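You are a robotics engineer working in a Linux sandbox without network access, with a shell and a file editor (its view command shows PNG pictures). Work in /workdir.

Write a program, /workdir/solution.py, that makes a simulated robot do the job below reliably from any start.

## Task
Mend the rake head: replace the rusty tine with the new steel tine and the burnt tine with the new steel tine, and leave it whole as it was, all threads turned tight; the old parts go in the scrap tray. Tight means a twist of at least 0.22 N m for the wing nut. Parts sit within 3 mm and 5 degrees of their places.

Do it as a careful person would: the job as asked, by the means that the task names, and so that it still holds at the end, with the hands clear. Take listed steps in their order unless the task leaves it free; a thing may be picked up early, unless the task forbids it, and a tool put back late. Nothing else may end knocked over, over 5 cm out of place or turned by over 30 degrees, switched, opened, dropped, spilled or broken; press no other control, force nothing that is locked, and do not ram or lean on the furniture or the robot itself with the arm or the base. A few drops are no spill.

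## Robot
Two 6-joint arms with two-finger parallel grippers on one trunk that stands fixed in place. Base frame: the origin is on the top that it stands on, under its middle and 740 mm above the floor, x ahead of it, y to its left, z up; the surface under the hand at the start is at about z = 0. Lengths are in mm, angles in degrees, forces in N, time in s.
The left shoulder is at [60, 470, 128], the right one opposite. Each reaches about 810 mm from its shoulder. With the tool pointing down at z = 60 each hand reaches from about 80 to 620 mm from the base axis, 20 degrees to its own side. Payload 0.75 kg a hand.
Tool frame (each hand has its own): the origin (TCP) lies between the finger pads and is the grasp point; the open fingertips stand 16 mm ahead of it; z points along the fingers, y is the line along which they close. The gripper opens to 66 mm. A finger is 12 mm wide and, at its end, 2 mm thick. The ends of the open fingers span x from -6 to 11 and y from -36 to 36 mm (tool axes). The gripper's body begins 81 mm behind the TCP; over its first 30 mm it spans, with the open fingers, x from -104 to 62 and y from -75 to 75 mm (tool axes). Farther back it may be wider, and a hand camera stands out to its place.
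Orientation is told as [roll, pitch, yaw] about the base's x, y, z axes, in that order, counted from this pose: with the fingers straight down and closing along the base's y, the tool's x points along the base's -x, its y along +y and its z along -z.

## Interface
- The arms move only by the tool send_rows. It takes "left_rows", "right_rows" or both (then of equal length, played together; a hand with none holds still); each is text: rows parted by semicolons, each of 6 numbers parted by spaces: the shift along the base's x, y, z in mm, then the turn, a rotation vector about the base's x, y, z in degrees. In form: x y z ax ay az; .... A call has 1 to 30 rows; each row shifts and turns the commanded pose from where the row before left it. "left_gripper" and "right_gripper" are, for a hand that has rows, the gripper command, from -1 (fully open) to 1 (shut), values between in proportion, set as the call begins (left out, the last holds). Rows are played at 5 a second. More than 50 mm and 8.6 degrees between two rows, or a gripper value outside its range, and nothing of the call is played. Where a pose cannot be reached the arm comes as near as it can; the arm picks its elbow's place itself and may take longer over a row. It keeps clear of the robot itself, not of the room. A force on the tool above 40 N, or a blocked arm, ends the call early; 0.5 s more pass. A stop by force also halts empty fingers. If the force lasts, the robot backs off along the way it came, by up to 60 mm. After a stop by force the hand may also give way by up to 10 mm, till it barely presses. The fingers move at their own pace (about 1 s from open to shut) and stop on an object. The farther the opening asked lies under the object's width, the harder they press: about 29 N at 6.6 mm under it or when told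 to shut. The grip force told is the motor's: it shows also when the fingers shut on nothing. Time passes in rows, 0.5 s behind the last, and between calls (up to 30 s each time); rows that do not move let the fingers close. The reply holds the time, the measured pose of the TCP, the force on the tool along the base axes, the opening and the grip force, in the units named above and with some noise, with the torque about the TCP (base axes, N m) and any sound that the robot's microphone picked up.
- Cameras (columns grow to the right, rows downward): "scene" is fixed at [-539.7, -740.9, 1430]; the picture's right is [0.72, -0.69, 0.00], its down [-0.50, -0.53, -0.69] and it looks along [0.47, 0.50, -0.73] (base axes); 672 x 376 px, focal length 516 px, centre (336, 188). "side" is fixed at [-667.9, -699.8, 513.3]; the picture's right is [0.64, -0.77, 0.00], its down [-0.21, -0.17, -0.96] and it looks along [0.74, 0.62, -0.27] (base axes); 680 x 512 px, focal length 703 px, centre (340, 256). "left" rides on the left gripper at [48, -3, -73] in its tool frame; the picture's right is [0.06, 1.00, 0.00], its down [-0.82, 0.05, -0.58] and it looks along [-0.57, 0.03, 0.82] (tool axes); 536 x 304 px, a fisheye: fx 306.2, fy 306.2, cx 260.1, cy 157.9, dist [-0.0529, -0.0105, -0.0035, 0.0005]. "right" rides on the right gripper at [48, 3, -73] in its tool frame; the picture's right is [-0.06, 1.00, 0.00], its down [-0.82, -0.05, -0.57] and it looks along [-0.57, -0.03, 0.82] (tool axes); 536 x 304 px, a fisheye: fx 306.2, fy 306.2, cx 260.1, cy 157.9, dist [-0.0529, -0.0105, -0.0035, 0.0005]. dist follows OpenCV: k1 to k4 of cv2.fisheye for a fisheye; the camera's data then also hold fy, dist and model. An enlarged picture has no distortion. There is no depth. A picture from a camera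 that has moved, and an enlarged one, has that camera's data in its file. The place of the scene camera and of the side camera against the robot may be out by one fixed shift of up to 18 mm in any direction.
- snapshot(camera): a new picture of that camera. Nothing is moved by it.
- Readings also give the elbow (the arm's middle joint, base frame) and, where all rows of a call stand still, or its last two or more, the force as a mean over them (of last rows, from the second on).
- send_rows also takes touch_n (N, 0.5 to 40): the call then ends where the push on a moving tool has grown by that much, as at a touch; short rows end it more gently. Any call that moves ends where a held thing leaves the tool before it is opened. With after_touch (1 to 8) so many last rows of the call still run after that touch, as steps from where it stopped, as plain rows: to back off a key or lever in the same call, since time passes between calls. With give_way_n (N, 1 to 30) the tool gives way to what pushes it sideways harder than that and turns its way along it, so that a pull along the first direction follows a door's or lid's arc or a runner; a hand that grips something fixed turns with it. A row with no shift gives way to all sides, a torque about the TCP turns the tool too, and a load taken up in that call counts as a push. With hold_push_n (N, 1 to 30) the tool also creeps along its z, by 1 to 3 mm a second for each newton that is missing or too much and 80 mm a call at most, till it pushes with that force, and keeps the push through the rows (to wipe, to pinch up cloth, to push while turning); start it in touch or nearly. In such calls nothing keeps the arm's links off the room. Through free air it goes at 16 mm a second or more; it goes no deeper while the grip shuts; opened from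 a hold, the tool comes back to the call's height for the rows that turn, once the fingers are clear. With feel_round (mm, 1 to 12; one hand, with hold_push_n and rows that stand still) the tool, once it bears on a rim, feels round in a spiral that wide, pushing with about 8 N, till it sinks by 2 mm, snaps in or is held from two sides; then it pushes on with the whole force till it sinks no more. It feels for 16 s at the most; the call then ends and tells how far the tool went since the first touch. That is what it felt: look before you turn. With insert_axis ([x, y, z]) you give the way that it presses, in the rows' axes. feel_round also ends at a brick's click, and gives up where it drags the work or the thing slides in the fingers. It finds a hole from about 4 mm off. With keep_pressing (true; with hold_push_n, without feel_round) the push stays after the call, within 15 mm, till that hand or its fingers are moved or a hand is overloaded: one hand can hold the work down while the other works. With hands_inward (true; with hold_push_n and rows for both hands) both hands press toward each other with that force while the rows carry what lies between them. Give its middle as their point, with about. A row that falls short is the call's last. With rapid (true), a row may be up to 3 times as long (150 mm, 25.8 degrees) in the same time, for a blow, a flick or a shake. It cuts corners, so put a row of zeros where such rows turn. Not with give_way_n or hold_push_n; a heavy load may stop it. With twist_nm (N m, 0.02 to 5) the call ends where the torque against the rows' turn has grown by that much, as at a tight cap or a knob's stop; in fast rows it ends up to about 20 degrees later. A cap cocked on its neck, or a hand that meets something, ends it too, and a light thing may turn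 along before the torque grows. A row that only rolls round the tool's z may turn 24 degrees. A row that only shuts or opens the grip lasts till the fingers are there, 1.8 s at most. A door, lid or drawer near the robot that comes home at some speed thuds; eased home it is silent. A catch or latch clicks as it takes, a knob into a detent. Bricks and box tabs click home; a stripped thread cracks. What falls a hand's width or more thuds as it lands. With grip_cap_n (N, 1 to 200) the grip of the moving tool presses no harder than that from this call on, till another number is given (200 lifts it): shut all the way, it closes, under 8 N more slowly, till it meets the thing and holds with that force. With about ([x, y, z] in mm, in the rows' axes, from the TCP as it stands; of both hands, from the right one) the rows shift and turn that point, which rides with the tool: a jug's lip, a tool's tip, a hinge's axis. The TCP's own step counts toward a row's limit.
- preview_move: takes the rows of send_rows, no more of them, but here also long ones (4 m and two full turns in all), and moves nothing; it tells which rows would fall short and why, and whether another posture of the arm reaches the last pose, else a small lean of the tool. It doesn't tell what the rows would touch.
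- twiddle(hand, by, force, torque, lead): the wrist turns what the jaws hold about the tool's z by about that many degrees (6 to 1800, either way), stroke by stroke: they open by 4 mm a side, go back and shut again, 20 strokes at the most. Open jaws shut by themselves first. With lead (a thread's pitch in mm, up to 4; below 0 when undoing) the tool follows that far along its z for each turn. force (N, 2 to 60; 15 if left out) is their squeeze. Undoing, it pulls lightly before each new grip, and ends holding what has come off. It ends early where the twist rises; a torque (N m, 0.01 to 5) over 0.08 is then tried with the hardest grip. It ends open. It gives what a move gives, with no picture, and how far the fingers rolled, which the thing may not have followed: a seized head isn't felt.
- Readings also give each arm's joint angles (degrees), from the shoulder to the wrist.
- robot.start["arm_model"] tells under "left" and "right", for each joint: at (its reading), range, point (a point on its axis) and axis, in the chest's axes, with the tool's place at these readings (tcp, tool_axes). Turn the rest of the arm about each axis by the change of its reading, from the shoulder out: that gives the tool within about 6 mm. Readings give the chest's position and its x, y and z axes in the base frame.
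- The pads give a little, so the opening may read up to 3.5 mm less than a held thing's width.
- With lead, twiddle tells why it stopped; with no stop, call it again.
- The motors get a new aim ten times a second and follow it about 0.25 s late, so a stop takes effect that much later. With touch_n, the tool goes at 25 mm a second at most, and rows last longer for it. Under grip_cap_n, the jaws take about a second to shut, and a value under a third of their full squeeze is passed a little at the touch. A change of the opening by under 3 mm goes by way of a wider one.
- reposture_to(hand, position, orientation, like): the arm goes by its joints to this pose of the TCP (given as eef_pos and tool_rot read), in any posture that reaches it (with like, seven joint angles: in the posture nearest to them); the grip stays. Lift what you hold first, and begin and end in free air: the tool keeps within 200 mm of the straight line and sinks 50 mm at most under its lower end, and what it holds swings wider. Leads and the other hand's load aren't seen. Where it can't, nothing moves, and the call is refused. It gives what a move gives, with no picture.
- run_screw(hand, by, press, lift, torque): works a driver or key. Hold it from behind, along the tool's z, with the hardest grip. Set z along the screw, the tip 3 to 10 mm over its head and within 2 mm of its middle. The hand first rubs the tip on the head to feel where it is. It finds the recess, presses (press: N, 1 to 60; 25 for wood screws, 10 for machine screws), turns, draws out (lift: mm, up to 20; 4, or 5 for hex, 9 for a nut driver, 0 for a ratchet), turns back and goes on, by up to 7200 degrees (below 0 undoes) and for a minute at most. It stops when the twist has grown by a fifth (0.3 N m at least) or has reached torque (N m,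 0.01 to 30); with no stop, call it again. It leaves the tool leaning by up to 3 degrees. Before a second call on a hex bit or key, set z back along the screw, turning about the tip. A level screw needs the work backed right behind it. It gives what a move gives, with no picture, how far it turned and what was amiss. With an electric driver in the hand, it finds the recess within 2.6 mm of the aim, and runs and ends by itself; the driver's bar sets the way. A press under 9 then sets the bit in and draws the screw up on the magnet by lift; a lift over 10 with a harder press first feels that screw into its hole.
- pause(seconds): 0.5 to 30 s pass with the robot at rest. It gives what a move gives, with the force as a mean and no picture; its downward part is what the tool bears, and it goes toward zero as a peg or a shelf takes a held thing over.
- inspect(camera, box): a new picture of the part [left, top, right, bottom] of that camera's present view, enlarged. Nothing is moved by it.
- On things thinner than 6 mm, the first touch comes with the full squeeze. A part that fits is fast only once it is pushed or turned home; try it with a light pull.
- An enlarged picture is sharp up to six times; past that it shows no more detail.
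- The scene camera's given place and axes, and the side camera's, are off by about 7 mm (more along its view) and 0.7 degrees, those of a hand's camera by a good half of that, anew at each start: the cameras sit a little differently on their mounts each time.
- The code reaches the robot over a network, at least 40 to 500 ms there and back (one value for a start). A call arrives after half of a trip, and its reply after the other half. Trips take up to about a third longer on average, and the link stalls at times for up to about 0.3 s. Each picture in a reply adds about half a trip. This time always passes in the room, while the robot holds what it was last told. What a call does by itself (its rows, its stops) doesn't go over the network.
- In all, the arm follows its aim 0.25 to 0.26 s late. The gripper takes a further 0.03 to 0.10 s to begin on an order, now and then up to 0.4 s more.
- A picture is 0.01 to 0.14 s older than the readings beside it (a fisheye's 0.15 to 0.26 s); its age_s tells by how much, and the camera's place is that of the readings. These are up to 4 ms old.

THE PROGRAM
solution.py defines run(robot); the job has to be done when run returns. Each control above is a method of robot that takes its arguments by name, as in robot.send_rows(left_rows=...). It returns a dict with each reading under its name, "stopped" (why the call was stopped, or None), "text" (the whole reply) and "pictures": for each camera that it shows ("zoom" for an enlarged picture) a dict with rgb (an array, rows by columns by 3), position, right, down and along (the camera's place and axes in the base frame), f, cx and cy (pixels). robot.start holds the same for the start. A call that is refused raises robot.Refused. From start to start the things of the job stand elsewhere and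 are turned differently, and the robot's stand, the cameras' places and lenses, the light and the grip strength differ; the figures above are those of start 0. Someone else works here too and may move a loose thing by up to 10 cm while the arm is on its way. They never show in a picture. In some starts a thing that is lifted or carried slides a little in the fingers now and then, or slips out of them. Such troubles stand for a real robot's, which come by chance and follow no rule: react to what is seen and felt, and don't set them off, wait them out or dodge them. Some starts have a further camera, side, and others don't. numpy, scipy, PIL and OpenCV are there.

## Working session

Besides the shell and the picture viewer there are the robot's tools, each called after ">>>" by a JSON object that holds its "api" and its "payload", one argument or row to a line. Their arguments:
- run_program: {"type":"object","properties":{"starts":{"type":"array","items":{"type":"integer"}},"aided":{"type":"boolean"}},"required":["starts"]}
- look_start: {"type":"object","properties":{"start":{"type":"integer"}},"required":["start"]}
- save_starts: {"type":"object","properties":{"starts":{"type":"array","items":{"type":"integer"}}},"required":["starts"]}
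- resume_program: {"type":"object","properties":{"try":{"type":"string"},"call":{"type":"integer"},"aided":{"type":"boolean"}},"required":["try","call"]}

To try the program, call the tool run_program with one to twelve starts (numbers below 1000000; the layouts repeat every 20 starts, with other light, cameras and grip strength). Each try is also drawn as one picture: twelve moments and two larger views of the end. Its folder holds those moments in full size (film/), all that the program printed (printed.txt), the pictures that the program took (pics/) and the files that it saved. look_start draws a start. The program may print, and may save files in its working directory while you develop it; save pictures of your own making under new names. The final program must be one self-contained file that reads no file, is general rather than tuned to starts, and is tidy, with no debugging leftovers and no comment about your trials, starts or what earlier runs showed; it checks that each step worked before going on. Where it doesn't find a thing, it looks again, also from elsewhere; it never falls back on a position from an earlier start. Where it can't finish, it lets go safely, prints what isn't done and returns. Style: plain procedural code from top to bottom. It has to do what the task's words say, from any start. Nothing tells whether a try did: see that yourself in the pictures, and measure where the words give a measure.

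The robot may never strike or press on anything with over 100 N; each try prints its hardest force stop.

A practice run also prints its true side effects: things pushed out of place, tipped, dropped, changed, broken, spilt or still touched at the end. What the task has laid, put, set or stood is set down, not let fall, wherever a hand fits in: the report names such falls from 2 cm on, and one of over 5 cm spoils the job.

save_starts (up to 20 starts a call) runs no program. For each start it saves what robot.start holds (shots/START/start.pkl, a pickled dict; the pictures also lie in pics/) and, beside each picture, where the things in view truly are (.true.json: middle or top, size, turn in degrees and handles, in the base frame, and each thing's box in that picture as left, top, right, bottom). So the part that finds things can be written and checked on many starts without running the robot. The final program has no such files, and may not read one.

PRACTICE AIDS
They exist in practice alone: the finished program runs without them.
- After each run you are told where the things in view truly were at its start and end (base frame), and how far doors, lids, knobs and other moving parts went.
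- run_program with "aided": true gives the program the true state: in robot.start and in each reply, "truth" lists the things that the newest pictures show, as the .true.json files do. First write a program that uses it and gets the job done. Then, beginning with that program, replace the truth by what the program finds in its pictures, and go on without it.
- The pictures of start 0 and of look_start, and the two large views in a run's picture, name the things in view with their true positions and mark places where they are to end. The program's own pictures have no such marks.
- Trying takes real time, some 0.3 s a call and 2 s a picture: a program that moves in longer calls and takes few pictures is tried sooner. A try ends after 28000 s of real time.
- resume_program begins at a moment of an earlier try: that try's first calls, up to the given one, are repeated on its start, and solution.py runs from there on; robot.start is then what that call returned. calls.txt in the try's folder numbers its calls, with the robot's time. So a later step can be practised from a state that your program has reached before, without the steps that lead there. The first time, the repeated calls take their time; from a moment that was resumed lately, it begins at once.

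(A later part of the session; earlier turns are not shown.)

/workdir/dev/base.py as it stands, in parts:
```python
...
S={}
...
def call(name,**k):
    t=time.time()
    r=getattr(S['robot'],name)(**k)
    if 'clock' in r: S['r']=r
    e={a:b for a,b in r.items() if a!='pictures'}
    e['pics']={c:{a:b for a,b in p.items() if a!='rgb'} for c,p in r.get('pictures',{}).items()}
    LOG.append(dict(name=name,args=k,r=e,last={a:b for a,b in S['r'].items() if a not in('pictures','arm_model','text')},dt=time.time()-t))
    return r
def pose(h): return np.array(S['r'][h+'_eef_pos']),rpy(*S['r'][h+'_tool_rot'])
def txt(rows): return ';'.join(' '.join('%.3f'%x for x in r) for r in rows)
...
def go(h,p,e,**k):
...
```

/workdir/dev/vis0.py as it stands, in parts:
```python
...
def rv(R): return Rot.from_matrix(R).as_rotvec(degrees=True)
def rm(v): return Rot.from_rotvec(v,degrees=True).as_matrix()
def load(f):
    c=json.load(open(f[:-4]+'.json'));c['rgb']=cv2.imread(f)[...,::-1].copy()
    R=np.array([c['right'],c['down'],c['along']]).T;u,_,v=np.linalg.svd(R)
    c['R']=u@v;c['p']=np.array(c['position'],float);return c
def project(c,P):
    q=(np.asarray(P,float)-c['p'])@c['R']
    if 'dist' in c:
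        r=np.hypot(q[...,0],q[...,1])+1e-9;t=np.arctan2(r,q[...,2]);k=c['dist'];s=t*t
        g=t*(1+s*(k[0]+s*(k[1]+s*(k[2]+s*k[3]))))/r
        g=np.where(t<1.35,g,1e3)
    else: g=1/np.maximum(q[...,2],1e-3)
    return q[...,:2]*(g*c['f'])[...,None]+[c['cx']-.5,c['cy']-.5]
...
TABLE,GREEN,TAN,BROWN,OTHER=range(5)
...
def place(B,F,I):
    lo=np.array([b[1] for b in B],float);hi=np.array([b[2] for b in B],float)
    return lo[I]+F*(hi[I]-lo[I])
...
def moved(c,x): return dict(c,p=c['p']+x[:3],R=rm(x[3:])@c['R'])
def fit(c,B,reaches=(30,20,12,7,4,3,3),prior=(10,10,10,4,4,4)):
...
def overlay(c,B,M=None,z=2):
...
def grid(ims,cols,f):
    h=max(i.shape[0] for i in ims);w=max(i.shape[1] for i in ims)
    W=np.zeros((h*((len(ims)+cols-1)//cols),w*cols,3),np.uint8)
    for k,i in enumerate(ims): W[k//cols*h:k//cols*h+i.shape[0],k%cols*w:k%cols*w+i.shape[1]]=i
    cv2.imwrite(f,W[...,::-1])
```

View /workdir/pics/m.png

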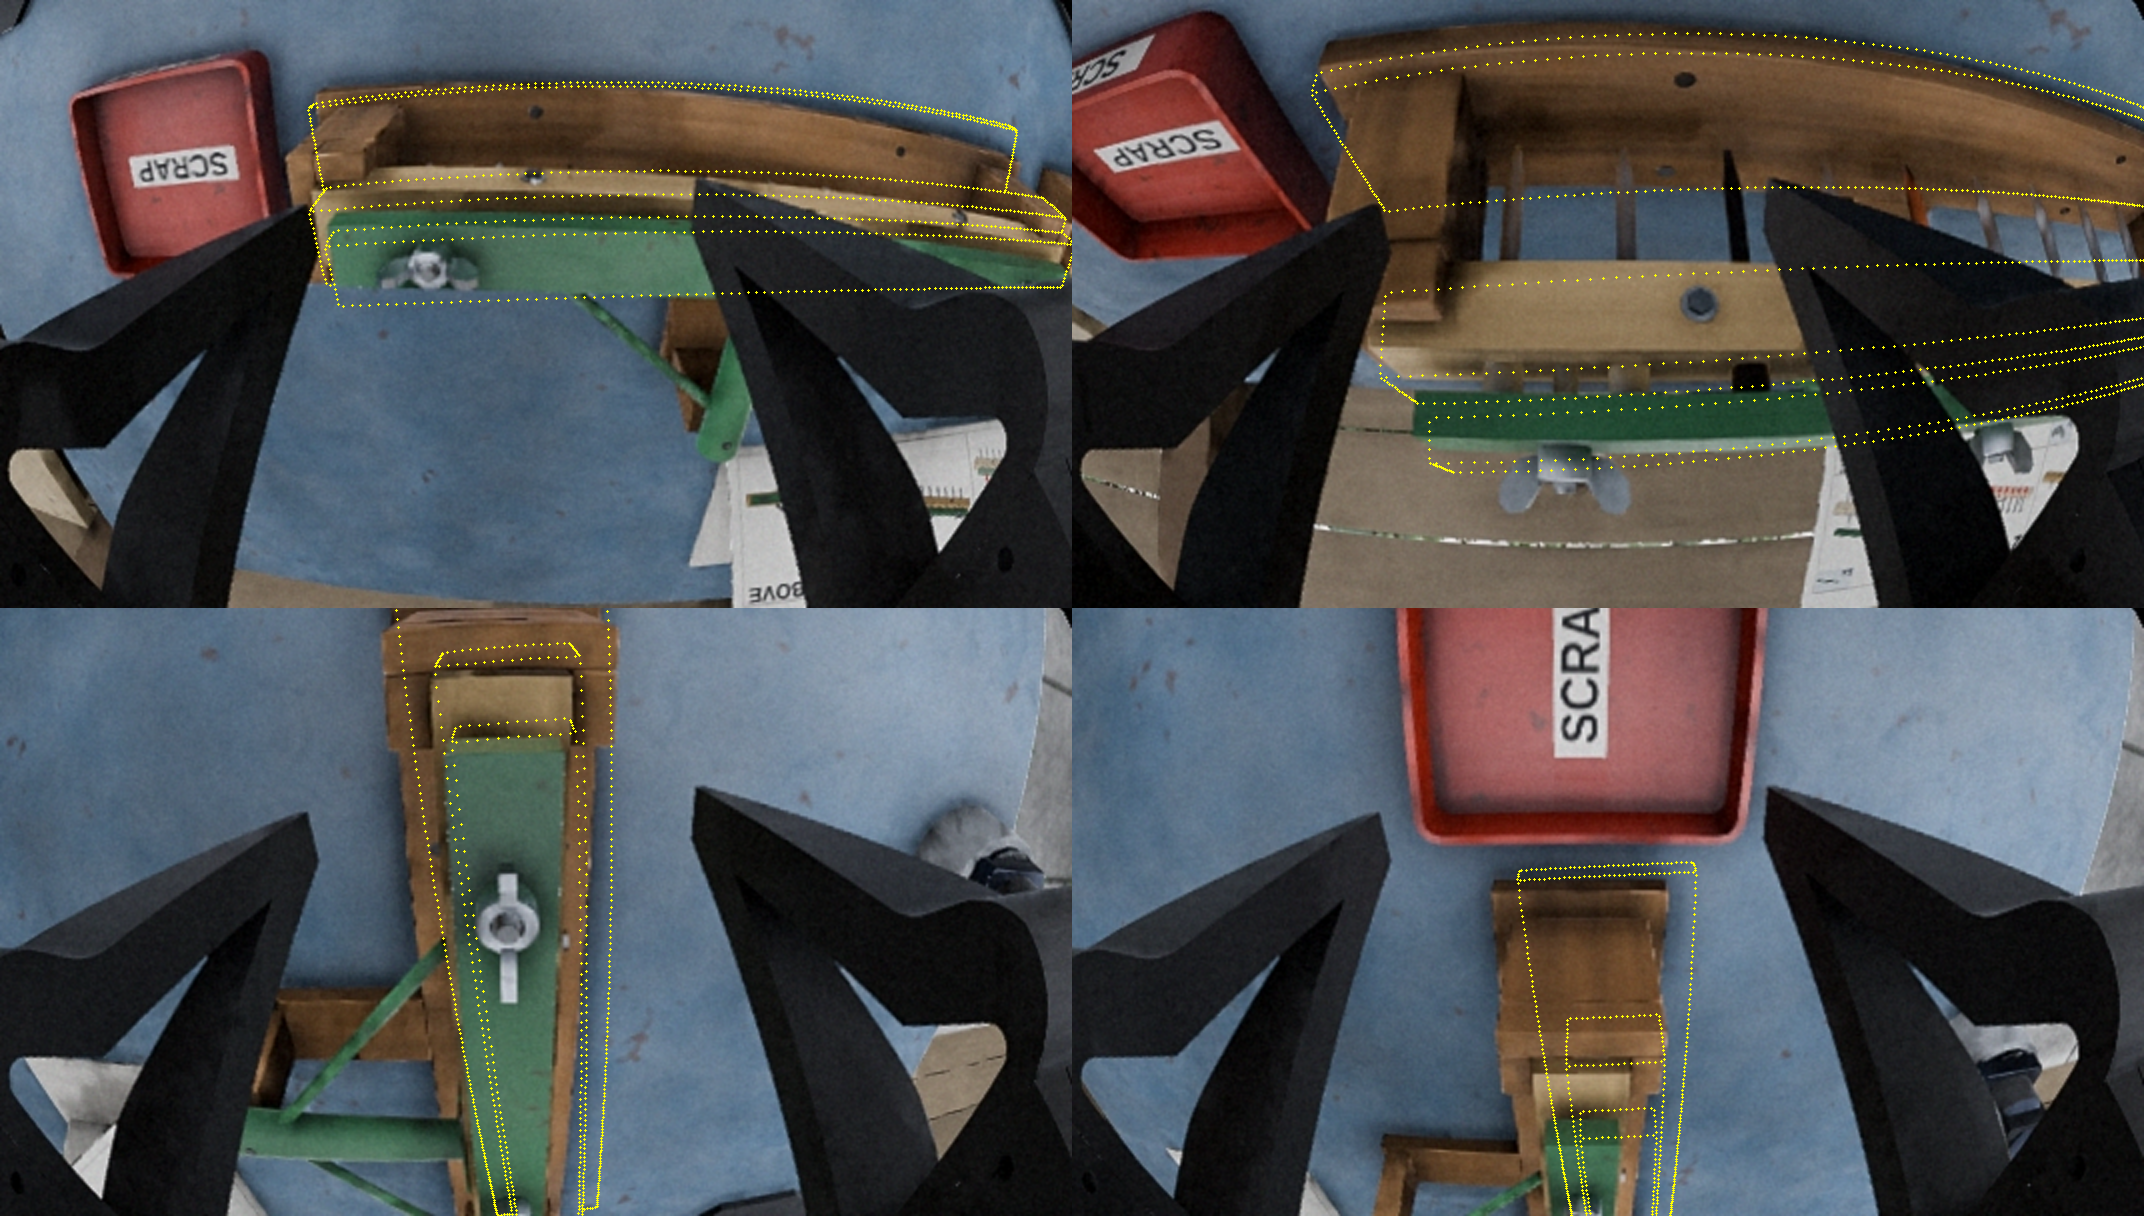

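```bash
cd /workdir/dev && cat > geo.py <<'E'
from vis0 import *
import glob,pickle
from scipy.optimize import least_squares
names='a b c d e f g h i j bw bz0 bz1'.split()
g0=np.array([45,250,10,30,200,232,100,140,25,20,20,80,108.])
def model(g,strip=True):
    a,b,c,d,e,f,gg,h,i,j,bw,z0,z1=g
    B=[(TABLE,(-400,-900,-10),(330,900,0)),(GREEN,(-15,-205,120),(15,205,134)),(TAN,(-bw,-220,z0),(bw,220,z1)),(BROWN,(-a,-b,0),(a,b,c)),
       (BROWN,(a,-i,0),(h,i,c)),(OTHER,(h-j-8,-i-2,c),(h+2,i+2,90)),(OTHER,(20,-14,80),(152,14,108)),(OTHER,(-13,-190,108),(13,190,119.9))][:7]
    for s in(-1,1):
        y=sorted([s*e,s*f]);ye=sorted([s*221,s*f])
        B+=[(BROWN,(-d,y[0],c),(d,y[1],z0)),(BROWN,(-d,y[0],z0),(-21,y[1],gg)),(BROWN,(21,y[0],z0),(d,y[1],gg)),(BROWN,(-21,ye[0],z0),(21,ye[1],gg))]
    for y in(-160,0,160): B+=[(OTHER,(-9,y-9,134),(9,y+9,148)),(OTHER,(-3,y-21,134),(3,y+21,156)),(OTHER,(-4,y-4,108),(4,y+4,120))]
    for y in range(-180,181,40): B+=[(OTHER,(-6.5,y-6.5,108),(6.5,y+6.5,120)),(OTHER,(-4,y-4,23),(4,y+4,80))]
    return B
if __name__=='__main__':
    fs=[f for f in sorted(glob.glob('../runs/004*/pics/*.png')) if ('left' in f or 'right' in f)]
    C=[]
    for f in fs:
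        c=load(f);c['p']-=[310,100,0];c['name']=f[8:18]+f[-14:-4];c['p0']=c['p'].copy();c['R0']=c['R'].copy()
        if abs(c['p'][1])<300 or 'right' in f: C.append(c)
    g=g0.copy()
    for rnd in range(4):
        B=model(g);Ms=[]
        for k,c in enumerate(C):
            C[k],M=fit(c,B,(30,20,12,7,5) if rnd==0 else (8,5,4) if rnd<3 else(4,3));Ms.append(M)
        def res(x):
            B=model(x[:len(g)]);out=[(x[:len(g)]-g)/10]
            for k,(c,M) in enumerate(zip(C,Ms)):
                xx=x[len(g)+6*k:len(g)+6*k+6]
                out+=[((project(moved(c,xx),place(B,M['F'],M['I']))-M['uv'])*M['n']).sum(1),xx*.02]
            return np.concatenate(out)
        s=least_squares(res,np.r_[g,np.zeros(6*len(C))],loss='cauchy',f_scale=1 if rnd<2 else .4,max_nfev=25)
        g=s.x[:len(g)];C=[moved(c,s.x[len(g)+6*k:len(g)+6*k+6]) for k,c in enumerate(C)]
        print(dict(zip(names,g.round(1).tolist())))
    B=model(g);ims=[]
    for c in C:
        c,M=fit(c,B,(3,));print(c['name'],(c['p']-c['p0']).round(1),rv(c['R']@c['R0'].T).round(2),len(M['r']),M['tried'],np.median(np.abs(M['r'])).round(2),M['sd'].round(2))
        ims.append(overlay(c,B,M,2))
    grid([ims[i] for i in(2,4,6,7)],2,'../pics/m.png')
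E
time python3 geo.py
```

```text
{'a': 45.1, 'b': 250.2, 'c': 12.4, 'd': 34.5, 'e': 198.3, 'f': 235.1, 'g': 99.4, 'h': 154.4, 'i': 24.9, 'j': 20.0, 'bw': 18.4, 'bz0': 72.1, 'bz1': 97.8}
{'a': 45.1, 'b': 250.3, 'c': 12.4, 'd': 34.7, 'e': 197.4, 'f': 235.2, 'g': 99.5, 'h': 154.3, 'i': 24.9, 'j': 20.0, 'bw': 19.9, 'bz0': 74.7, 'bz1': 97.4}
{'a': 45.1, 'b': 250.4, 'c': 12.2, 'd': 34.7, 'e': 197.4, 'f': 235.3, 'g': 99.6, 'h': 154.2, 'i': 25.0, 'j': 20.0, 'bw': 20.3, 'bz0': 77.2, 'bz1': 92.7}
{'a': 45.1, 'b': 250.5, 'c': 12.3, 'd': 34.7, 'e': 197.4, 'f': 235.3, 'g': 99.6, 'h': 154.2, 'i': 25.0, 'j': 20.0, 'bw': 20.7, 'bz0': 78.9, 'bz1': 57.1}
004_start0s/000_left [2.1 0.8 5. ] [1.1  3.08 4.39] 475 571 0.21 [0.79 1.91 0.86 0.28 0.13 0.07]
004_start0/000_right [-7.6  5.9  1.6] [ 2.28 -0.49 -0.48] 397 550 0.17 [1.18 1.28 1.16 0.21 0.18 0.08]
004_start0/002_right [-7.   5.3  1.9] [ 2.57  0.13 -0.41] 311 561 0.18 [1.34 2.52 0.92 0.29 0.2  0.13]
004_start0/004_right [-14.    7.    0.7] [ 2.46 -0.5  -0.18] 222 547 0.18 [3.13 1.48 1.41 0.2  0.67 0.14]
004_start0/007_right [-14.6   4.2  -2.1] [2.23 1.03 1.19] 192 366 0.1 [0.86 2.34 2.1  0.26 0.39 0.33]
004_start0/010_right [-15.1   3.8  -5.6] [1.6  1.54 1.4 ] 142 215 0.11 [1.69 2.93 1.59 0.24 0.33 0.5 ]
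004_start0/015_right [-6.9  1.  -0.7] [ 1.93 -1.12 -0.61] 388 460 0.16 [0.31 0.51 0.79 0.14 0.1  0.06]
004_start0/019_right [-5.8 -1.3  0.5] [ 1.65 -1.64 -0.59] 284 381 0.13 [0.57 0.83 1.07 0.16 0.16 0.08]
004_start0/021_right [-8.5  3.8  2.5] [ 1.67 -1.81 -0.54] 296 342 0.16 [0.96 0.92 1.46 0.18 0.2  0.16]
004_start0s/024_left [1.7 4.5 5.8] [0.95 2.7  4.14] 408 591 0.24 [1.05 2.18 0.77 0.32 0.23 0.08]
004_start0s/026_left [0.2 8.6 3.8] [0.87 2.5  4.87] 333 506 0.18 [0.4  2.24 1.49 0.46 0.1  0.08]
004_start0s/029_left [-1.3  8.9  2. ] [-0.23  2.74  5.15] 267 359 0.13 [0.42 0.86 1.09 0.2  0.11 0.06]
004_start1s/000_left [3.2 1.  1.4] [ 2.13 -0.68 -6.07] 405 514 0.23 [0.89 2.12 0.92 0.31 0.17 0.08]
004_start1/000_right [ 2.8 -1.8  5. ] [-1.34  0.8   3.53] 410 527 0.18 [1.1  1.87 1.3  0.29 0.2  0.09]
004_start1/002_right [ 6.3 -2.1  5.2] [-1.32  1.16  3.59] 307 543 0.16 [1.16 1.76 0.86 0.24 0.18 0.09]
004_start1/004_right [ 0.2 -3.   4.1] [-1.78 -0.1   3.61] 237 469 0.11 [3.06 1.36 1.01 0.24 0.62 0.14]
004_start1/007_right [ 2.6 -2.2  2.3] [-3.04 -0.44  2.36] 173 345 0.11 [0.83 1.98 2.79 0.27 0.54 0.31]
004_start1/010_right [ 2.4 -2.4  1.5] [-3.35 -0.99  1.52] 93 160 0.1 [3.92 6.19 2.67 0.56 0.65 1.2 ]
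004_start1/015_right [ 3.3 -3.   3.9] [-1.1   1.04  3.86] 321 379 0.1 [0.37 0.65 0.83 0.16 0.11 0.06]
004_start1/018_right [ 2.6 -2.1  4. ] [-1.3   1.26  3.9 ] 288 338 0.13 [0.63 0.76 1.04 0.16 0.17 0.11]
004_start1/021_right [ 0.8 -1.6  5.3] [-1.36  1.05  3.65] 316 381 0.13 [0.95 0.9  1.19 0.17 0.16 0.17]
004_start1s/023_left [0.4 3.2 1.4] [ 1.57 -1.28 -6.04] 336 497 0.23 [1.22 2.63 0.9  0.39 0.28 0.11]
004_start1s/026_left [ 21.6 -77.8  51. ] [15.75  3.2  -5.72] 185 376 0.78 [2.56 6.45 4.96 1.11 0.48 0.15]
004_start1s/028_left [7.1 0.7 2.6] [ 1.68 -0.76 -6.59] 315 386 0.15 [0.31 1.33 1.07 0.26 0.09 0.06]
real	1m5.017s
user	1m19.969s
sys	0m1.872s
```

View /workdir/pics/m.png

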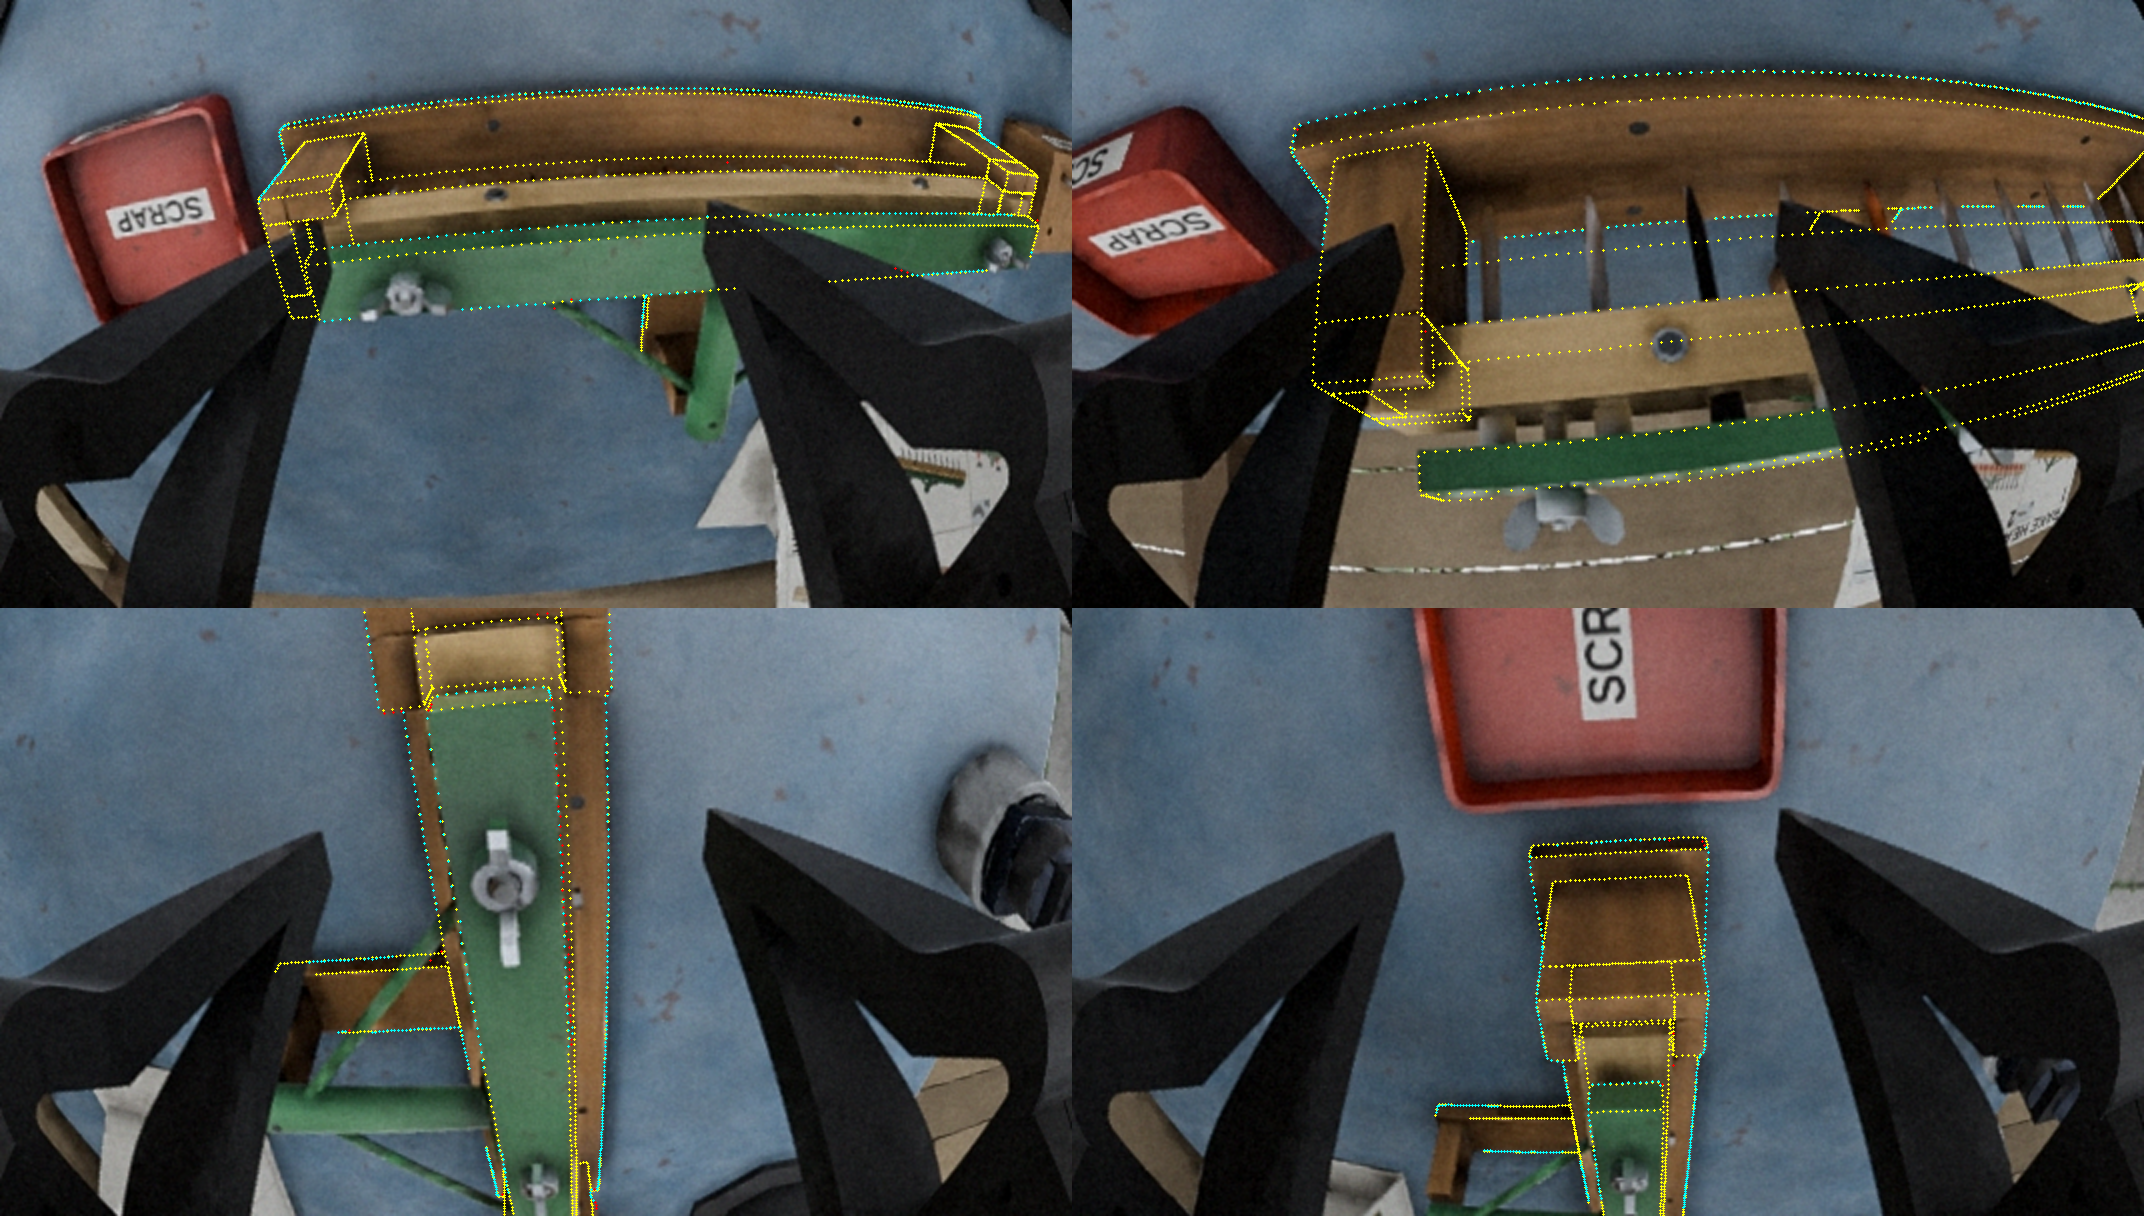

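```bash
cd /workdir/dev && cat > kin.py <<'E'
from vis0 import *
from geo import model
import glob,pickle
DOWN=np.diag([-1.,1.,-1.])
def rpy(r,p,y): return Rot.from_euler('xyz',[r,p,y],degrees=True).as_matrix()@DOWN
G=np.array([45,250,12,34.6,197.4,235.3,99.6,154,25,20,20,80,108.])
def fk(am,q):
    R=np.eye(3);t=np.zeros(3);A=[];P=[]
    for j in (0,1,3,4,5,6):
        a=np.array(am['axis'][j]);a=a/np.linalg.norm(a);p=np.array(am['point'][j])
        A.append(R@a);P.append(R@p+t+[0,0,128])
        Q=rm(a*(q[j]-am['at'][j]));t=t+R@(p-Q@p);R=R@Q
    return R@am['tcp']+t+[0,0,128],R@np.array(am['tool_axes']).T,np.array(A),np.array(P)
def jac(am,q,at=None):
    p,R,A,P=fk(am,q);at=p if at is None else at
    return np.vstack([np.cross(A,at-P).T*np.pi/180,A.T])
if __name__=='__main__':
    am=pickle.load(open('../shots/0/start.pkl','rb'))['arm_model']
    L=pickle.load(open('../runs/003_start0/log.pkl','rb'))
    L2=pickle.load(open('../runs/004_start0/log.pkl','rb'))
    for e in L2[:16:3]:
        r=e['last'];p,R,_,_=fk(am['right'],r['right_joint angles']);print((p-r['right_eef_pos']).round(1),rv(R@rpy(*r['right_tool_rot']).T).round(2))
    cmd=np.array([310.,-60,215]);p0=np.array(pickle.load(open('../shots/0/start.pkl','rb'))['right_eef_pos'])
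    for e in L[2:50]:
        r=e['last'];cmd+=np.array(e['args']['right_rows'].split()[:3],float)
        J=jac(am['right'],r['right_joint angles'])
        err=np.r_[cmd-r['right_eef_pos'],rv(rpy(0,0,0)@rpy(*r['right_tool_rot']).T)]
        dq=np.linalg.solve(J,err)
        tau=J.T@np.r_[np.array(r['right_force'])*.001*180/np.pi,r['right_wrist_torque']]
        print((cmd-[310,-60,215]).round(0),(np.array(r['right_eef_pos'])-[310,-60,215]).round(1),dq.round(2),tau.round(2))
E
python3 kin.py
```

```text
[-0.1 -0.  -0.1] [-0.02  0.04  0.12]
[ 0.  -0.1  0.1] [-0.04 -0.04  0.05]
[0.4 0.1 0.1] [ 0.03 -0.02 -0.05]
[ 0.1  0.2 -0.2] [-0.04  0.02 -0.03]
[ 0.2 -0.2  0.2] [0.01 0.04 0.03]
[0.3 0.3 0.1] [-0.01 -0.02  0.05]
[1. 0. 0.] [-1.7 -1.5  3.4] [-0.13  0.92 -0.83 -0.12  0.3  -0.15] [ 0.11 -0.9  -0.4   0.03  0.16  0.08]
[2. 0. 0.] [-1.3 -1.6  1. ] [-0.2   0.72 -0.96 -0.09  0.19 -0.21] [ 0.04  0.86  2.47 -0.05  1.76  0.06]
[3. 0. 0.] [-0.7 -2.  -0.3] [-0.22  0.71 -1.2  -0.07  0.22 -0.23] [ 0.1   1.44  3.8  -0.04  2.65  0.04]
[4. 0. 0.] [ 0.6 -1.4 -0.4] [-0.23  0.54 -0.95 -0.07  0.14 -0.24] [0.28 1.51 3.67 0.09 2.55 0.1 ]
[5. 0. 0.] [ 1.3 -1.8 -0.1] [-0.24  0.66 -1.09 -0.07  0.15 -0.24] [0.38 1.01 3.02 0.15 2.19 0.05]
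[6. 0. 0.] [ 2.2 -2.  -0.4] [-0.23  0.73 -1.27 -0.07  0.26 -0.24] [0.2  1.33 3.56 0.06 2.53 0.09]
[5. 0. 0.] [ 2.4 -2.1 -0.3] [-0.1   0.59 -1.01 -0.07  0.15 -0.11] [0.12 0.38 1.62 0.04 1.33 0.09]
[4. 0. 0.] [ 2.6 -2.  -0.3] [ 0.03  0.48 -0.83 -0.12  0.16  0.02] [ 0.14 -0.06  0.17  0.04  0.26  0.02]
[3. 0. 0.] [ 2.7 -1.8 -0.4] [ 0.13  0.28 -0.53 -0.12  0.06  0.12] [ 0.01 -0.73 -1.21 -0.05 -0.65  0.02]
[2. 0. 0.] [ 2.6 -1.8 -1. ] [ 0.22  0.18 -0.48 -0.12  0.11  0.21] [ 0.01 -0.86 -2.23 -0.04 -1.52 -0.06]
[1. 0. 0.] [ 2.5 -1.8 -1.1] [ 0.31  0.06 -0.31 -0.12  0.06  0.3 ] [-0.06 -0.81 -1.75 -0.07 -1.15 -0.05]
[0. 0. 0.] [ 1.6 -1.7 -2.4] [ 0.33 -0.06 -0.37 -0.15  0.1   0.21] [-0.08 -1.15 -2.46 -0.11 -1.58 -0.08]
[-1.  0.  0.] [ 0.6 -1.7 -3. ] [ 0.31 -0.11 -0.4  -0.1   0.1   0.2 ] [ 0.03 -0.99 -2.6  -0.07 -1.78 -0.08]
[-2.  0.  0.] [ 0.2 -1.7 -3.8] [ 0.38 -0.29 -0.26 -0.13  0.    0.27] [-0.43 -0.82 -2.96 -0.26 -2.24 -0.07]
[-1.  0.  0.] [ 0.1 -1.7 -3.9] [ 0.27 -0.14 -0.52 -0.13  0.12  0.26] [-0.09 -1.   -2.78 -0.09 -1.97 -0.04]
[0. 0. 0.] [ 0.2 -1.4 -3.9] [ 0.15  0.04 -0.81 -0.1   0.36  0.14] [ 0.03 -0.46 -1.66 -0.05 -1.22  0.01]
[0. 1. 0.] [ 0.7 -1.  -3.9] [ 0.26  0.18 -1.04 -0.15  0.53  0.14] [-0.18 -0.17 -1.57 -0.1  -1.34 -0.07]
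[0. 2. 0.] [ 0.6 -0.9 -3.8] [ 0.27  0.44 -1.44 -0.06  0.72  0.26] [ 0.02  0.81  0.48 -0.03 -0.08 -0.05]
[0. 3. 0.] [ 0.3 -1.3 -3.6] [ 0.34  0.66 -1.75 -0.1   0.68  0.33] [ 0.11  1.19  2.39  0.03  1.48 -0.03]
[0. 4. 0.] [ 0.3 -1.  -3.2] [ 0.41  0.88 -2.03 -0.15  0.83  0.29] [-0.48  1.36  2.81 -0.24  1.83 -0.05]
[0. 5. 0.] [ 0.2  0.3 -0.4] [ 0.37  1.07 -1.8  -0.14  0.77  0.25] [-0.16  1.52  3.64 -0.08  2.49 -0.08]
[0. 6. 0.] [ 0.2  0.5 -0.3] [ 0.42  1.24 -2.07 -0.14  0.86  0.3 ] [ 0.01  0.95  2.84 -0.01  2.12 -0.03]
[0. 5. 0.] [ 0.2  0.7 -0.2] [ 0.34  0.97 -1.61 -0.14  0.67  0.23] [-0.15  1.19  2.96 -0.07  2.07 -0.08]
[0. 4. 0.] [ 0.2  0.7 -0.2] [ 0.28  0.75 -1.25 -0.14  0.53  0.16] [-0.19 -0.08  0.75 -0.14  0.79 -0.04]
[0. 3. 0.] [ 0.1  0.8 -0.2] [ 0.2   0.52 -0.88 -0.14  0.39  0.09] [-0.26 -0.23  0.28 -0.12  0.45 -0.01]
[0. 2. 0.] [ 0.1  1.  -0.9] [ 0.12  0.4  -0.82 -0.1   0.59  0.  ] [ 0.27 -1.14 -2.26  0.04 -1.42  0.01]
[0. 1. 0.] [-0.1  0.4 -4.5] [ 0.08  0.12 -1.07 -0.12  0.75 -0.04] [ 0.02 -0.81 -2.78  0.01 -2.09  0.05]
[0. 0. 0.] [-0.5 -0.1 -6.1] [-0.   -0.09 -1.03 -0.1   0.71 -0.11] [ 0.55 -0.84 -3.33  0.2  -2.56  0.03]
[ 0. -1.  0.] [-0.7 -0.8 -6.8] [-0.03 -0.24 -0.93 -0.14  0.62 -0.14] [ 0.15 -1.16 -3.64  0.07 -2.67  0.12]
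[ 0. -2.  0.] [-0.7 -1.  -6.8] [-0.08 -0.41 -0.65 -0.14  0.51 -0.19] [ 0.   -0.71 -3.38 -0.01 -2.65  0.08]
[ 0. -1.  0.] [-0.7 -1.1 -6.7] [-0.01 -0.17 -1.01 -0.14  0.64 -0.12] [ 0.07 -0.12 -2.05  0.03 -1.84  0.04]
[0. 0. 0.] [-0.8 -1.1 -6.6] [ 0.04  0.06 -1.36 -0.13  0.76 -0.07] [-0.05  0.51 -0.61 -0.06 -0.82 -0.01]
[0. 0. 1.] [-1.5 -1.5 -6. ] [ 0.01  0.13 -1.56 -0.17  0.75 -0.1 ] [-0.23  1.33  2.05 -0.09  1.09  0.04]
[0. 0. 2.] [-1.5 -1.9 -4.4] [ 0.01  0.13 -1.45 -0.12  0.55 -0.1 ] [0.06 2.22 2.28 0.01 0.77 0.  ]
[0. 0. 3.] [-1.6 -2.2 -3.5] [ 0.06  0.17 -1.54 -0.2   0.54 -0.06] [-0.03  2.01  2.36 -0.05  0.99  0.03]
[0. 0. 4.] [-1.6 -2.2 -3.2] [ 0.02  0.25 -1.79 -0.12  0.77 -0.09] [-0.09  1.57  1.88 -0.02  0.8   0.04]
[0. 0. 5.] [-1.7 -2.4 -2.4] [ 0.02  0.31 -1.94 -0.12  0.85 -0.09] [-0.51  1.67  2.04 -0.22  0.9   0.04]
[0. 0. 6.] [-1.7 -2.5 -1.4] [ 0.03  0.34 -1.99 -0.12  0.87 -0.08] [-0.25  1.82  2.22 -0.08  0.97  0.06]
[0. 0. 5.] [-1.6 -2.4 -1.1] [ 0.03  0.26 -1.61 -0.12  0.57 -0.08] [0.06 1.99 2.06 0.03 0.71 0.03]
[0. 0. 4.] [-1.5 -2.3 -0.9] [ 0.06  0.26 -1.38 -0.17  0.43 -0.06] [0.36 1.01 0.69 0.14 0.13 0.  ]
[0. 0. 3.] [-0.9 -1.1 -1.2] [ 0.04  0.22 -1.16 -0.15  0.62 -0.08] [ 0.25 -0.28 -2.09  0.07 -1.74  0.01]
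[0. 0. 2.] [-0.8 -0.9 -1.2] [ 0.02  0.25 -1.02 -0.12  0.58 -0.09] [ 0.01 -0.49 -1.52  0.01 -1.08  0.03]
[0. 0. 1.] [-0.6 -0.7 -2.6] [ 0.03  0.19 -0.99 -0.12  0.62 -0.08] [ 0.25 -0.96 -2.66  0.1  -1.88  0.03]
[0. 0. 0.] [-0.5 -0.4 -3.7] [ 0.05  0.18 -1.01 -0.17  0.72 -0.07] [ 0.02 -0.97 -2.55  0.01 -1.74  0.01]
[ 0.  0. -1.] [-0.5 -0.5 -3.7] [ 0.05  0.17 -0.8  -0.17  0.52 -0.07] [ 0.01 -1.35 -2.72  0.02 -1.68  0.03]
[ 0.  0. -2.] [-0.4 -0.3 -4.5] [ 0.05  0.11 -0.65 -0.17  0.44 -0.07] [-0.41 -1.25 -3.06 -0.17 -2.06 -0.02]
[ 0.  0. -1.] [-0.6 -0.5 -4.5] [ 0.04  0.21 -1.01 -0.17  0.7  -0.08] [-0.04  0.25 -0.96 -0.03 -1.09  0.01]
[0. 0. 0.] [-0.6 -0.6 -4.4] [ 0.03  0.18 -1.14 -0.12  0.77 -0.09] [-0.33 -0.16 -0.98 -0.15 -0.89  0.01]
```

```bash
cd /workdir && cat >> dev/base.py <<'E'
JN=[0,1,3,4,5,6]
def fk(h,q):
    am=S['robot'].start['arm_model'][h];R=np.eye(3);t=np.zeros(3);A=[];P=[]
    for n,j in enumerate(JN):
        a=np.array(am['axis'][j]);a=a/np.linalg.norm(a);p=np.array(am['point'][j])
        A.append(R@a);P.append(R@p+t+[0,0,128])
        Q=rm(a*(q[n]-am['at'][j]));t=t+R@(p-Q@p);R=R@Q
    u,_,v=np.linalg.svd(np.array(am['tool_axes']).T)
    return R@am['tcp']+t+[0,0,128],R@u@v,np.array(A),np.array(P)
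def qnow(h): return np.array(S['r'][h+'_joint angles'])[JN]
def qfine(h):
    q0=qnow(h);q=q0.copy();p,R=pose(h)
    pf,Rf,A,P=fk(h,q);J=np.vstack([np.cross(A,pf-P).T*np.pi/180,A.T]);e=np.r_[p-pf,rv(R@Rf.T)]
    W=np.array([10,10,10,20,20,20.])
    return q+np.linalg.lstsq(np.vstack([J*W[:,None],np.eye(6)*15]),np.r_[e*W,np.zeros(6)],rcond=None)[0]
E
cat > dev/e3.py <<'E'
def main(robot):
    H=['left','right'];out=[]
    go('right',[310,-60,230],[0,0,0]);go('left',[310,200,230],[0,0,0])
    qc={h:qnow(h) for h in H};q0={h:qc[h].copy() for h in H}
    def mv(ds,tag):
        k={}
        for h in H:
            rows=[]
            for d in ds:
                p,R,_,_=fk(h,qc[h]);qc[h]=qc[h]+d*np.array([1,-1,-1,1,1,1])*np.array([.5,1,1,.5,.5,.5]);p2,R2,_,_=fk(h,qc[h]);rows.append(list(p2-p)+list(rv(R2@R.T)))
            k[h+'_rows']=txt(rows)
        call('send_rows',**k);rec(tag)
    def rec(tag):
        out.append((tag,S['r']['clock'],{h:(qc[h]-q0[h],qfine(h)-q0[h],S['r'][h+'_force']) for h in H}))
    mv([2,2],'big')
    for i in range(3): call('pause',seconds=1);rec('pause')
    for i in range(10): mv([-.25],'s')
    for i in range(10): mv([.25],'s')
    mv([-2,-2],'big')
    for i in range(2): call('pause',seconds=1);rec('pause')
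    for d in (1.5,-1.5,1.2,-1.2,2,-2): mv([d],'m')
    mv([.3]*12,'slow');mv([-.3]*12,'slow')
    for n in range(2):
        mv([3*(1-2*n)],'big')
        a=[0,1.2,-1.2,1,-1,.8,-.8,.6,-.6,.4,-.4,.2,-.2,0];mv(np.diff(a),'dither')
        mv([3*(2*n-1)],'big')
        a=[0,1,1,-1,-1,.8,.8,-.7,-.7,.55,.55,-.4,-.4,.25,.25,0];mv(np.diff(a),'dither2')
    pickle.dump(out,open('hyst.pkl','wb'))
E
cat dev/base.py dev/e3.py > solution.py
```

```text
(no output)
```

>>> {"api": "run_program", "payload": {
  "starts": [0,1,5]
}}

```text
start 0: the program ran to its end; ended at 69 s after 45 calls; force stops 0; side effects: none; picture: runs/005_start0/film.png
truly, at the start (base frame, mm): steel tine middle [310.0, 280.0, 72.0], turned -90.0 degrees; steel tine middle [310.0, 240.0, 72.0], turned -90.0 degrees; steel tine middle [310.0, 200.0, 72.0], turned -90.0 degrees; steel tine middle [310.0, 160.0, 72.0], turned -90.0 degrees; steel tine middle [310.0, 120.0, 72.0], turned -90.0 degrees; steel tine middle [286.0, 474.0, 79.0], turned -90.0 degrees; steel tine middle [310.0, 40.0, 72.0], turned -90.0 degrees; steel tine middle [286.0, 418.0, 79.0], turned -90.0 degrees; steel tine middle [310.0, -40.0, 72.0], turned -90.0 degrees; steel tine middle [310.0, -80.0, 72.0], turned -90.0 degrees; keeper strip middle [310.0, 100.0, 127.0], turned -90.0 degrees; wing nut middle [310.0, 260.0, 144.0], turned -90.0 degrees; wing nut middle [310.0, 100.0, 144.0], turned -90.0 degrees; wing nut middle [310.0, -60.0, 144.0], turned -90.0 degrees; rusty tine middle [310.0, 80.0, 72.0], turned -90.0 degrees; burnt tine middle [310.0, 0.0, 72.0], turned -90.0 degrees
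truly, at the end (base frame, mm): steel tine middle [310.0, 280.0, 72.0], turned -90.0 degrees; steel tine middle [310.0, 240.0, 72.0], turned -90.0 degrees; steel tine middle [310.0, 200.0, 72.0], turned -90.0 degrees; steel tine middle [310.0, 160.0, 72.0], turned -90.0 degrees; steel tine middle [310.0, 120.0, 72.0], turned -90.0 degrees; steel tine middle [286.0, 474.0, 79.0], turned -90.0 degrees; steel tine middle [310.0, 40.0, 72.0], turned -90.0 degrees; steel tine middle [286.0, 418.0, 79.0], turned -90.0 degrees; steel tine middle [310.0, -40.0, 72.0], turned -90.0 degrees; steel tine middle [310.0, -80.0, 72.0], turned -90.0 degrees; keeper strip middle [310.0, 100.0, 127.0], turned -90.0 degrees; wing nut middle [310.0, 260.0, 144.0], turned -90.0 degrees; wing nut middle [310.0, 100.0, 144.0], turned -90.0 degrees; wing nut middle [310.0, -60.0, 144.0], turned -90.0 degrees; rusty tine middle [310.0, 80.0, 72.0], turned -90.0 degrees; burnt tine middle [310.0, 0.0, 72.0], turned -90.0 degrees

start 1: the program ran to its end; ended at 61 s after 45 calls; force stops 0; side effects: none; picture: runs/005_start1/film.png
truly, at the start (base frame, mm): steel tine middle [286.0, 474.0, 79.0], turned -90.0 degrees; steel tine middle [310.0, 40.0, 72.0], turned -90.0 degrees; steel tine middle [286.0, 418.0, 79.0], turned -90.0 degrees; keeper strip middle [310.0, 100.0, 127.0], turned -90.0 degrees; wing nut middle [310.0, 260.0, 144.0], turned -90.0 degrees; wing nut middle [310.0, 100.0, 144.0], turned -90.0 degrees; wing nut middle [310.0, -60.0, 144.0], turned -90.0 degrees; rusty tine middle [310.0, 80.0, 72.0], turned -90.0 degrees; scrap tray top [310.0, -265.0, 4.0], turned -90.0 degrees; rake beam middle [375.0, 100.0, 114.0], turned -90.0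 degrees; scrap tray middle [310.0, -265.0, 15.0], turned -90.0 degrees; leaflet middle [644.0, 365.0, 133.0], turned -88.0 degrees
truly, at the end (base frame, mm): steel tine middle [286.0, 474.0, 79.0], turned -90.0 degrees; steel tine middle [310.0, 40.0, 72.0], turned -90.0 degrees; steel tine middle [286.0, 418.0, 79.0], turned -90.0 degrees; keeper strip middle [310.0, 100.0, 127.0], turned -90.0 degrees; wing nut middle [310.0, 260.0, 144.0], turned -90.0 degrees; wing nut middle [310.0, 100.0, 144.0], turned -90.0 degrees; wing nut middle [310.0, -60.0, 144.0], turned -90.0 degrees; rusty tine middle [310.0, 80.0, 72.0], turned -90.0 degrees; scrap tray top [310.0, -265.0, 4.0], turned -90.0 degrees; rake beam middle [375.0, 100.0, 114.0], turned -90.0 degrees; scrap tray middle [310.0, -265.0, 15.0], turned -90.0 degrees; leaflet middle [644.0, 365.0, 133.0], turned -88.0 degrees

start 5: the program ran to its end; ended at 62 s after 45 calls; force stops 0; side effects: none; picture: runs/005_start5/film.png
truly, at the start (base frame, mm): steel tine middle [260.0, 280.0, 72.0], turned -90.0 degrees; steel tine middle [260.0, 240.0, 72.0], turned -90.0 degrees; steel tine middle [260.0, 200.0, 72.0], turned -90.0 degrees; steel tine middle [260.0, 160.0, 72.0], turned -90.0 degrees; steel tine middle [260.0, 120.0, 72.0], turned -90.0 degrees; steel tine middle [236.0, 474.0, 79.0], turned -90.0 degrees; steel tine middle [260.0, 40.0, 72.0], turned -90.0 degrees; steel tine middle [236.0, 418.0, 79.0], turned -90.0 degrees; steel tine middle [260.0, -40.0, 72.0], turned -90.0 degrees; steel tine middle [260.0, -80.0, 72.0], turned -90.0 degrees; keeper strip middle [260.0, 100.0, 127.0], turned -90.0 degrees; wing nut middle [260.0, 260.0, 144.0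], turned -90.0 degrees; wing nut middle [260.0, 100.0, 144.0], turned -90.0 degrees; wing nut middle [260.0, -60.0, 144.0], turned -90.0 degrees; rusty tine middle [260.0, 80.0, 72.0], turned -90.0 degrees; burnt tine middle [260.0, 0.0, 72.0], turned -90.0 degrees
truly, at the end (base frame, mm): steel tine middle [260.0, 280.0, 72.0], turned -90.0 degrees; steel tine middle [260.0, 240.0, 72.0], turned -90.0 degrees; steel tine middle [260.0, 200.0, 72.0], turned -90.0 degrees; steel tine middle [260.0, 160.0, 72.0], turned -90.0 degrees; steel tine middle [260.0, 120.0, 72.0], turned -90.0 degrees; steel tine middle [236.0, 474.0, 79.0], turned -90.0 degrees; steel tine middle [260.0, 40.0, 72.0], turned -90.0 degrees; steel tine middle [236.0, 418.0, 79.0], turned -90.0 degrees; steel tine middle [260.0, -40.0, 72.0], turned -90.0 degrees; steel tine middle [260.0, -80.0, 72.0], turned -90.0 degrees; keeper strip middle [260.0, 100.0, 127.0], turned -90.0 degrees; wing nut middle [260.0, 260.0, 144.0], turned -90.0 degrees; wing nut middle [260.0, 100.0, 144.0], turned -90.0 degrees; wing nut middle [260.0, -60.0, 144.0], turned -90.0 degrees; rusty tine middle [260.0, 80.0, 72.0], turned -90.0 degrees; burnt tine middle [260.0, 0.0, 72.0], turned -90.0 degrees
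```

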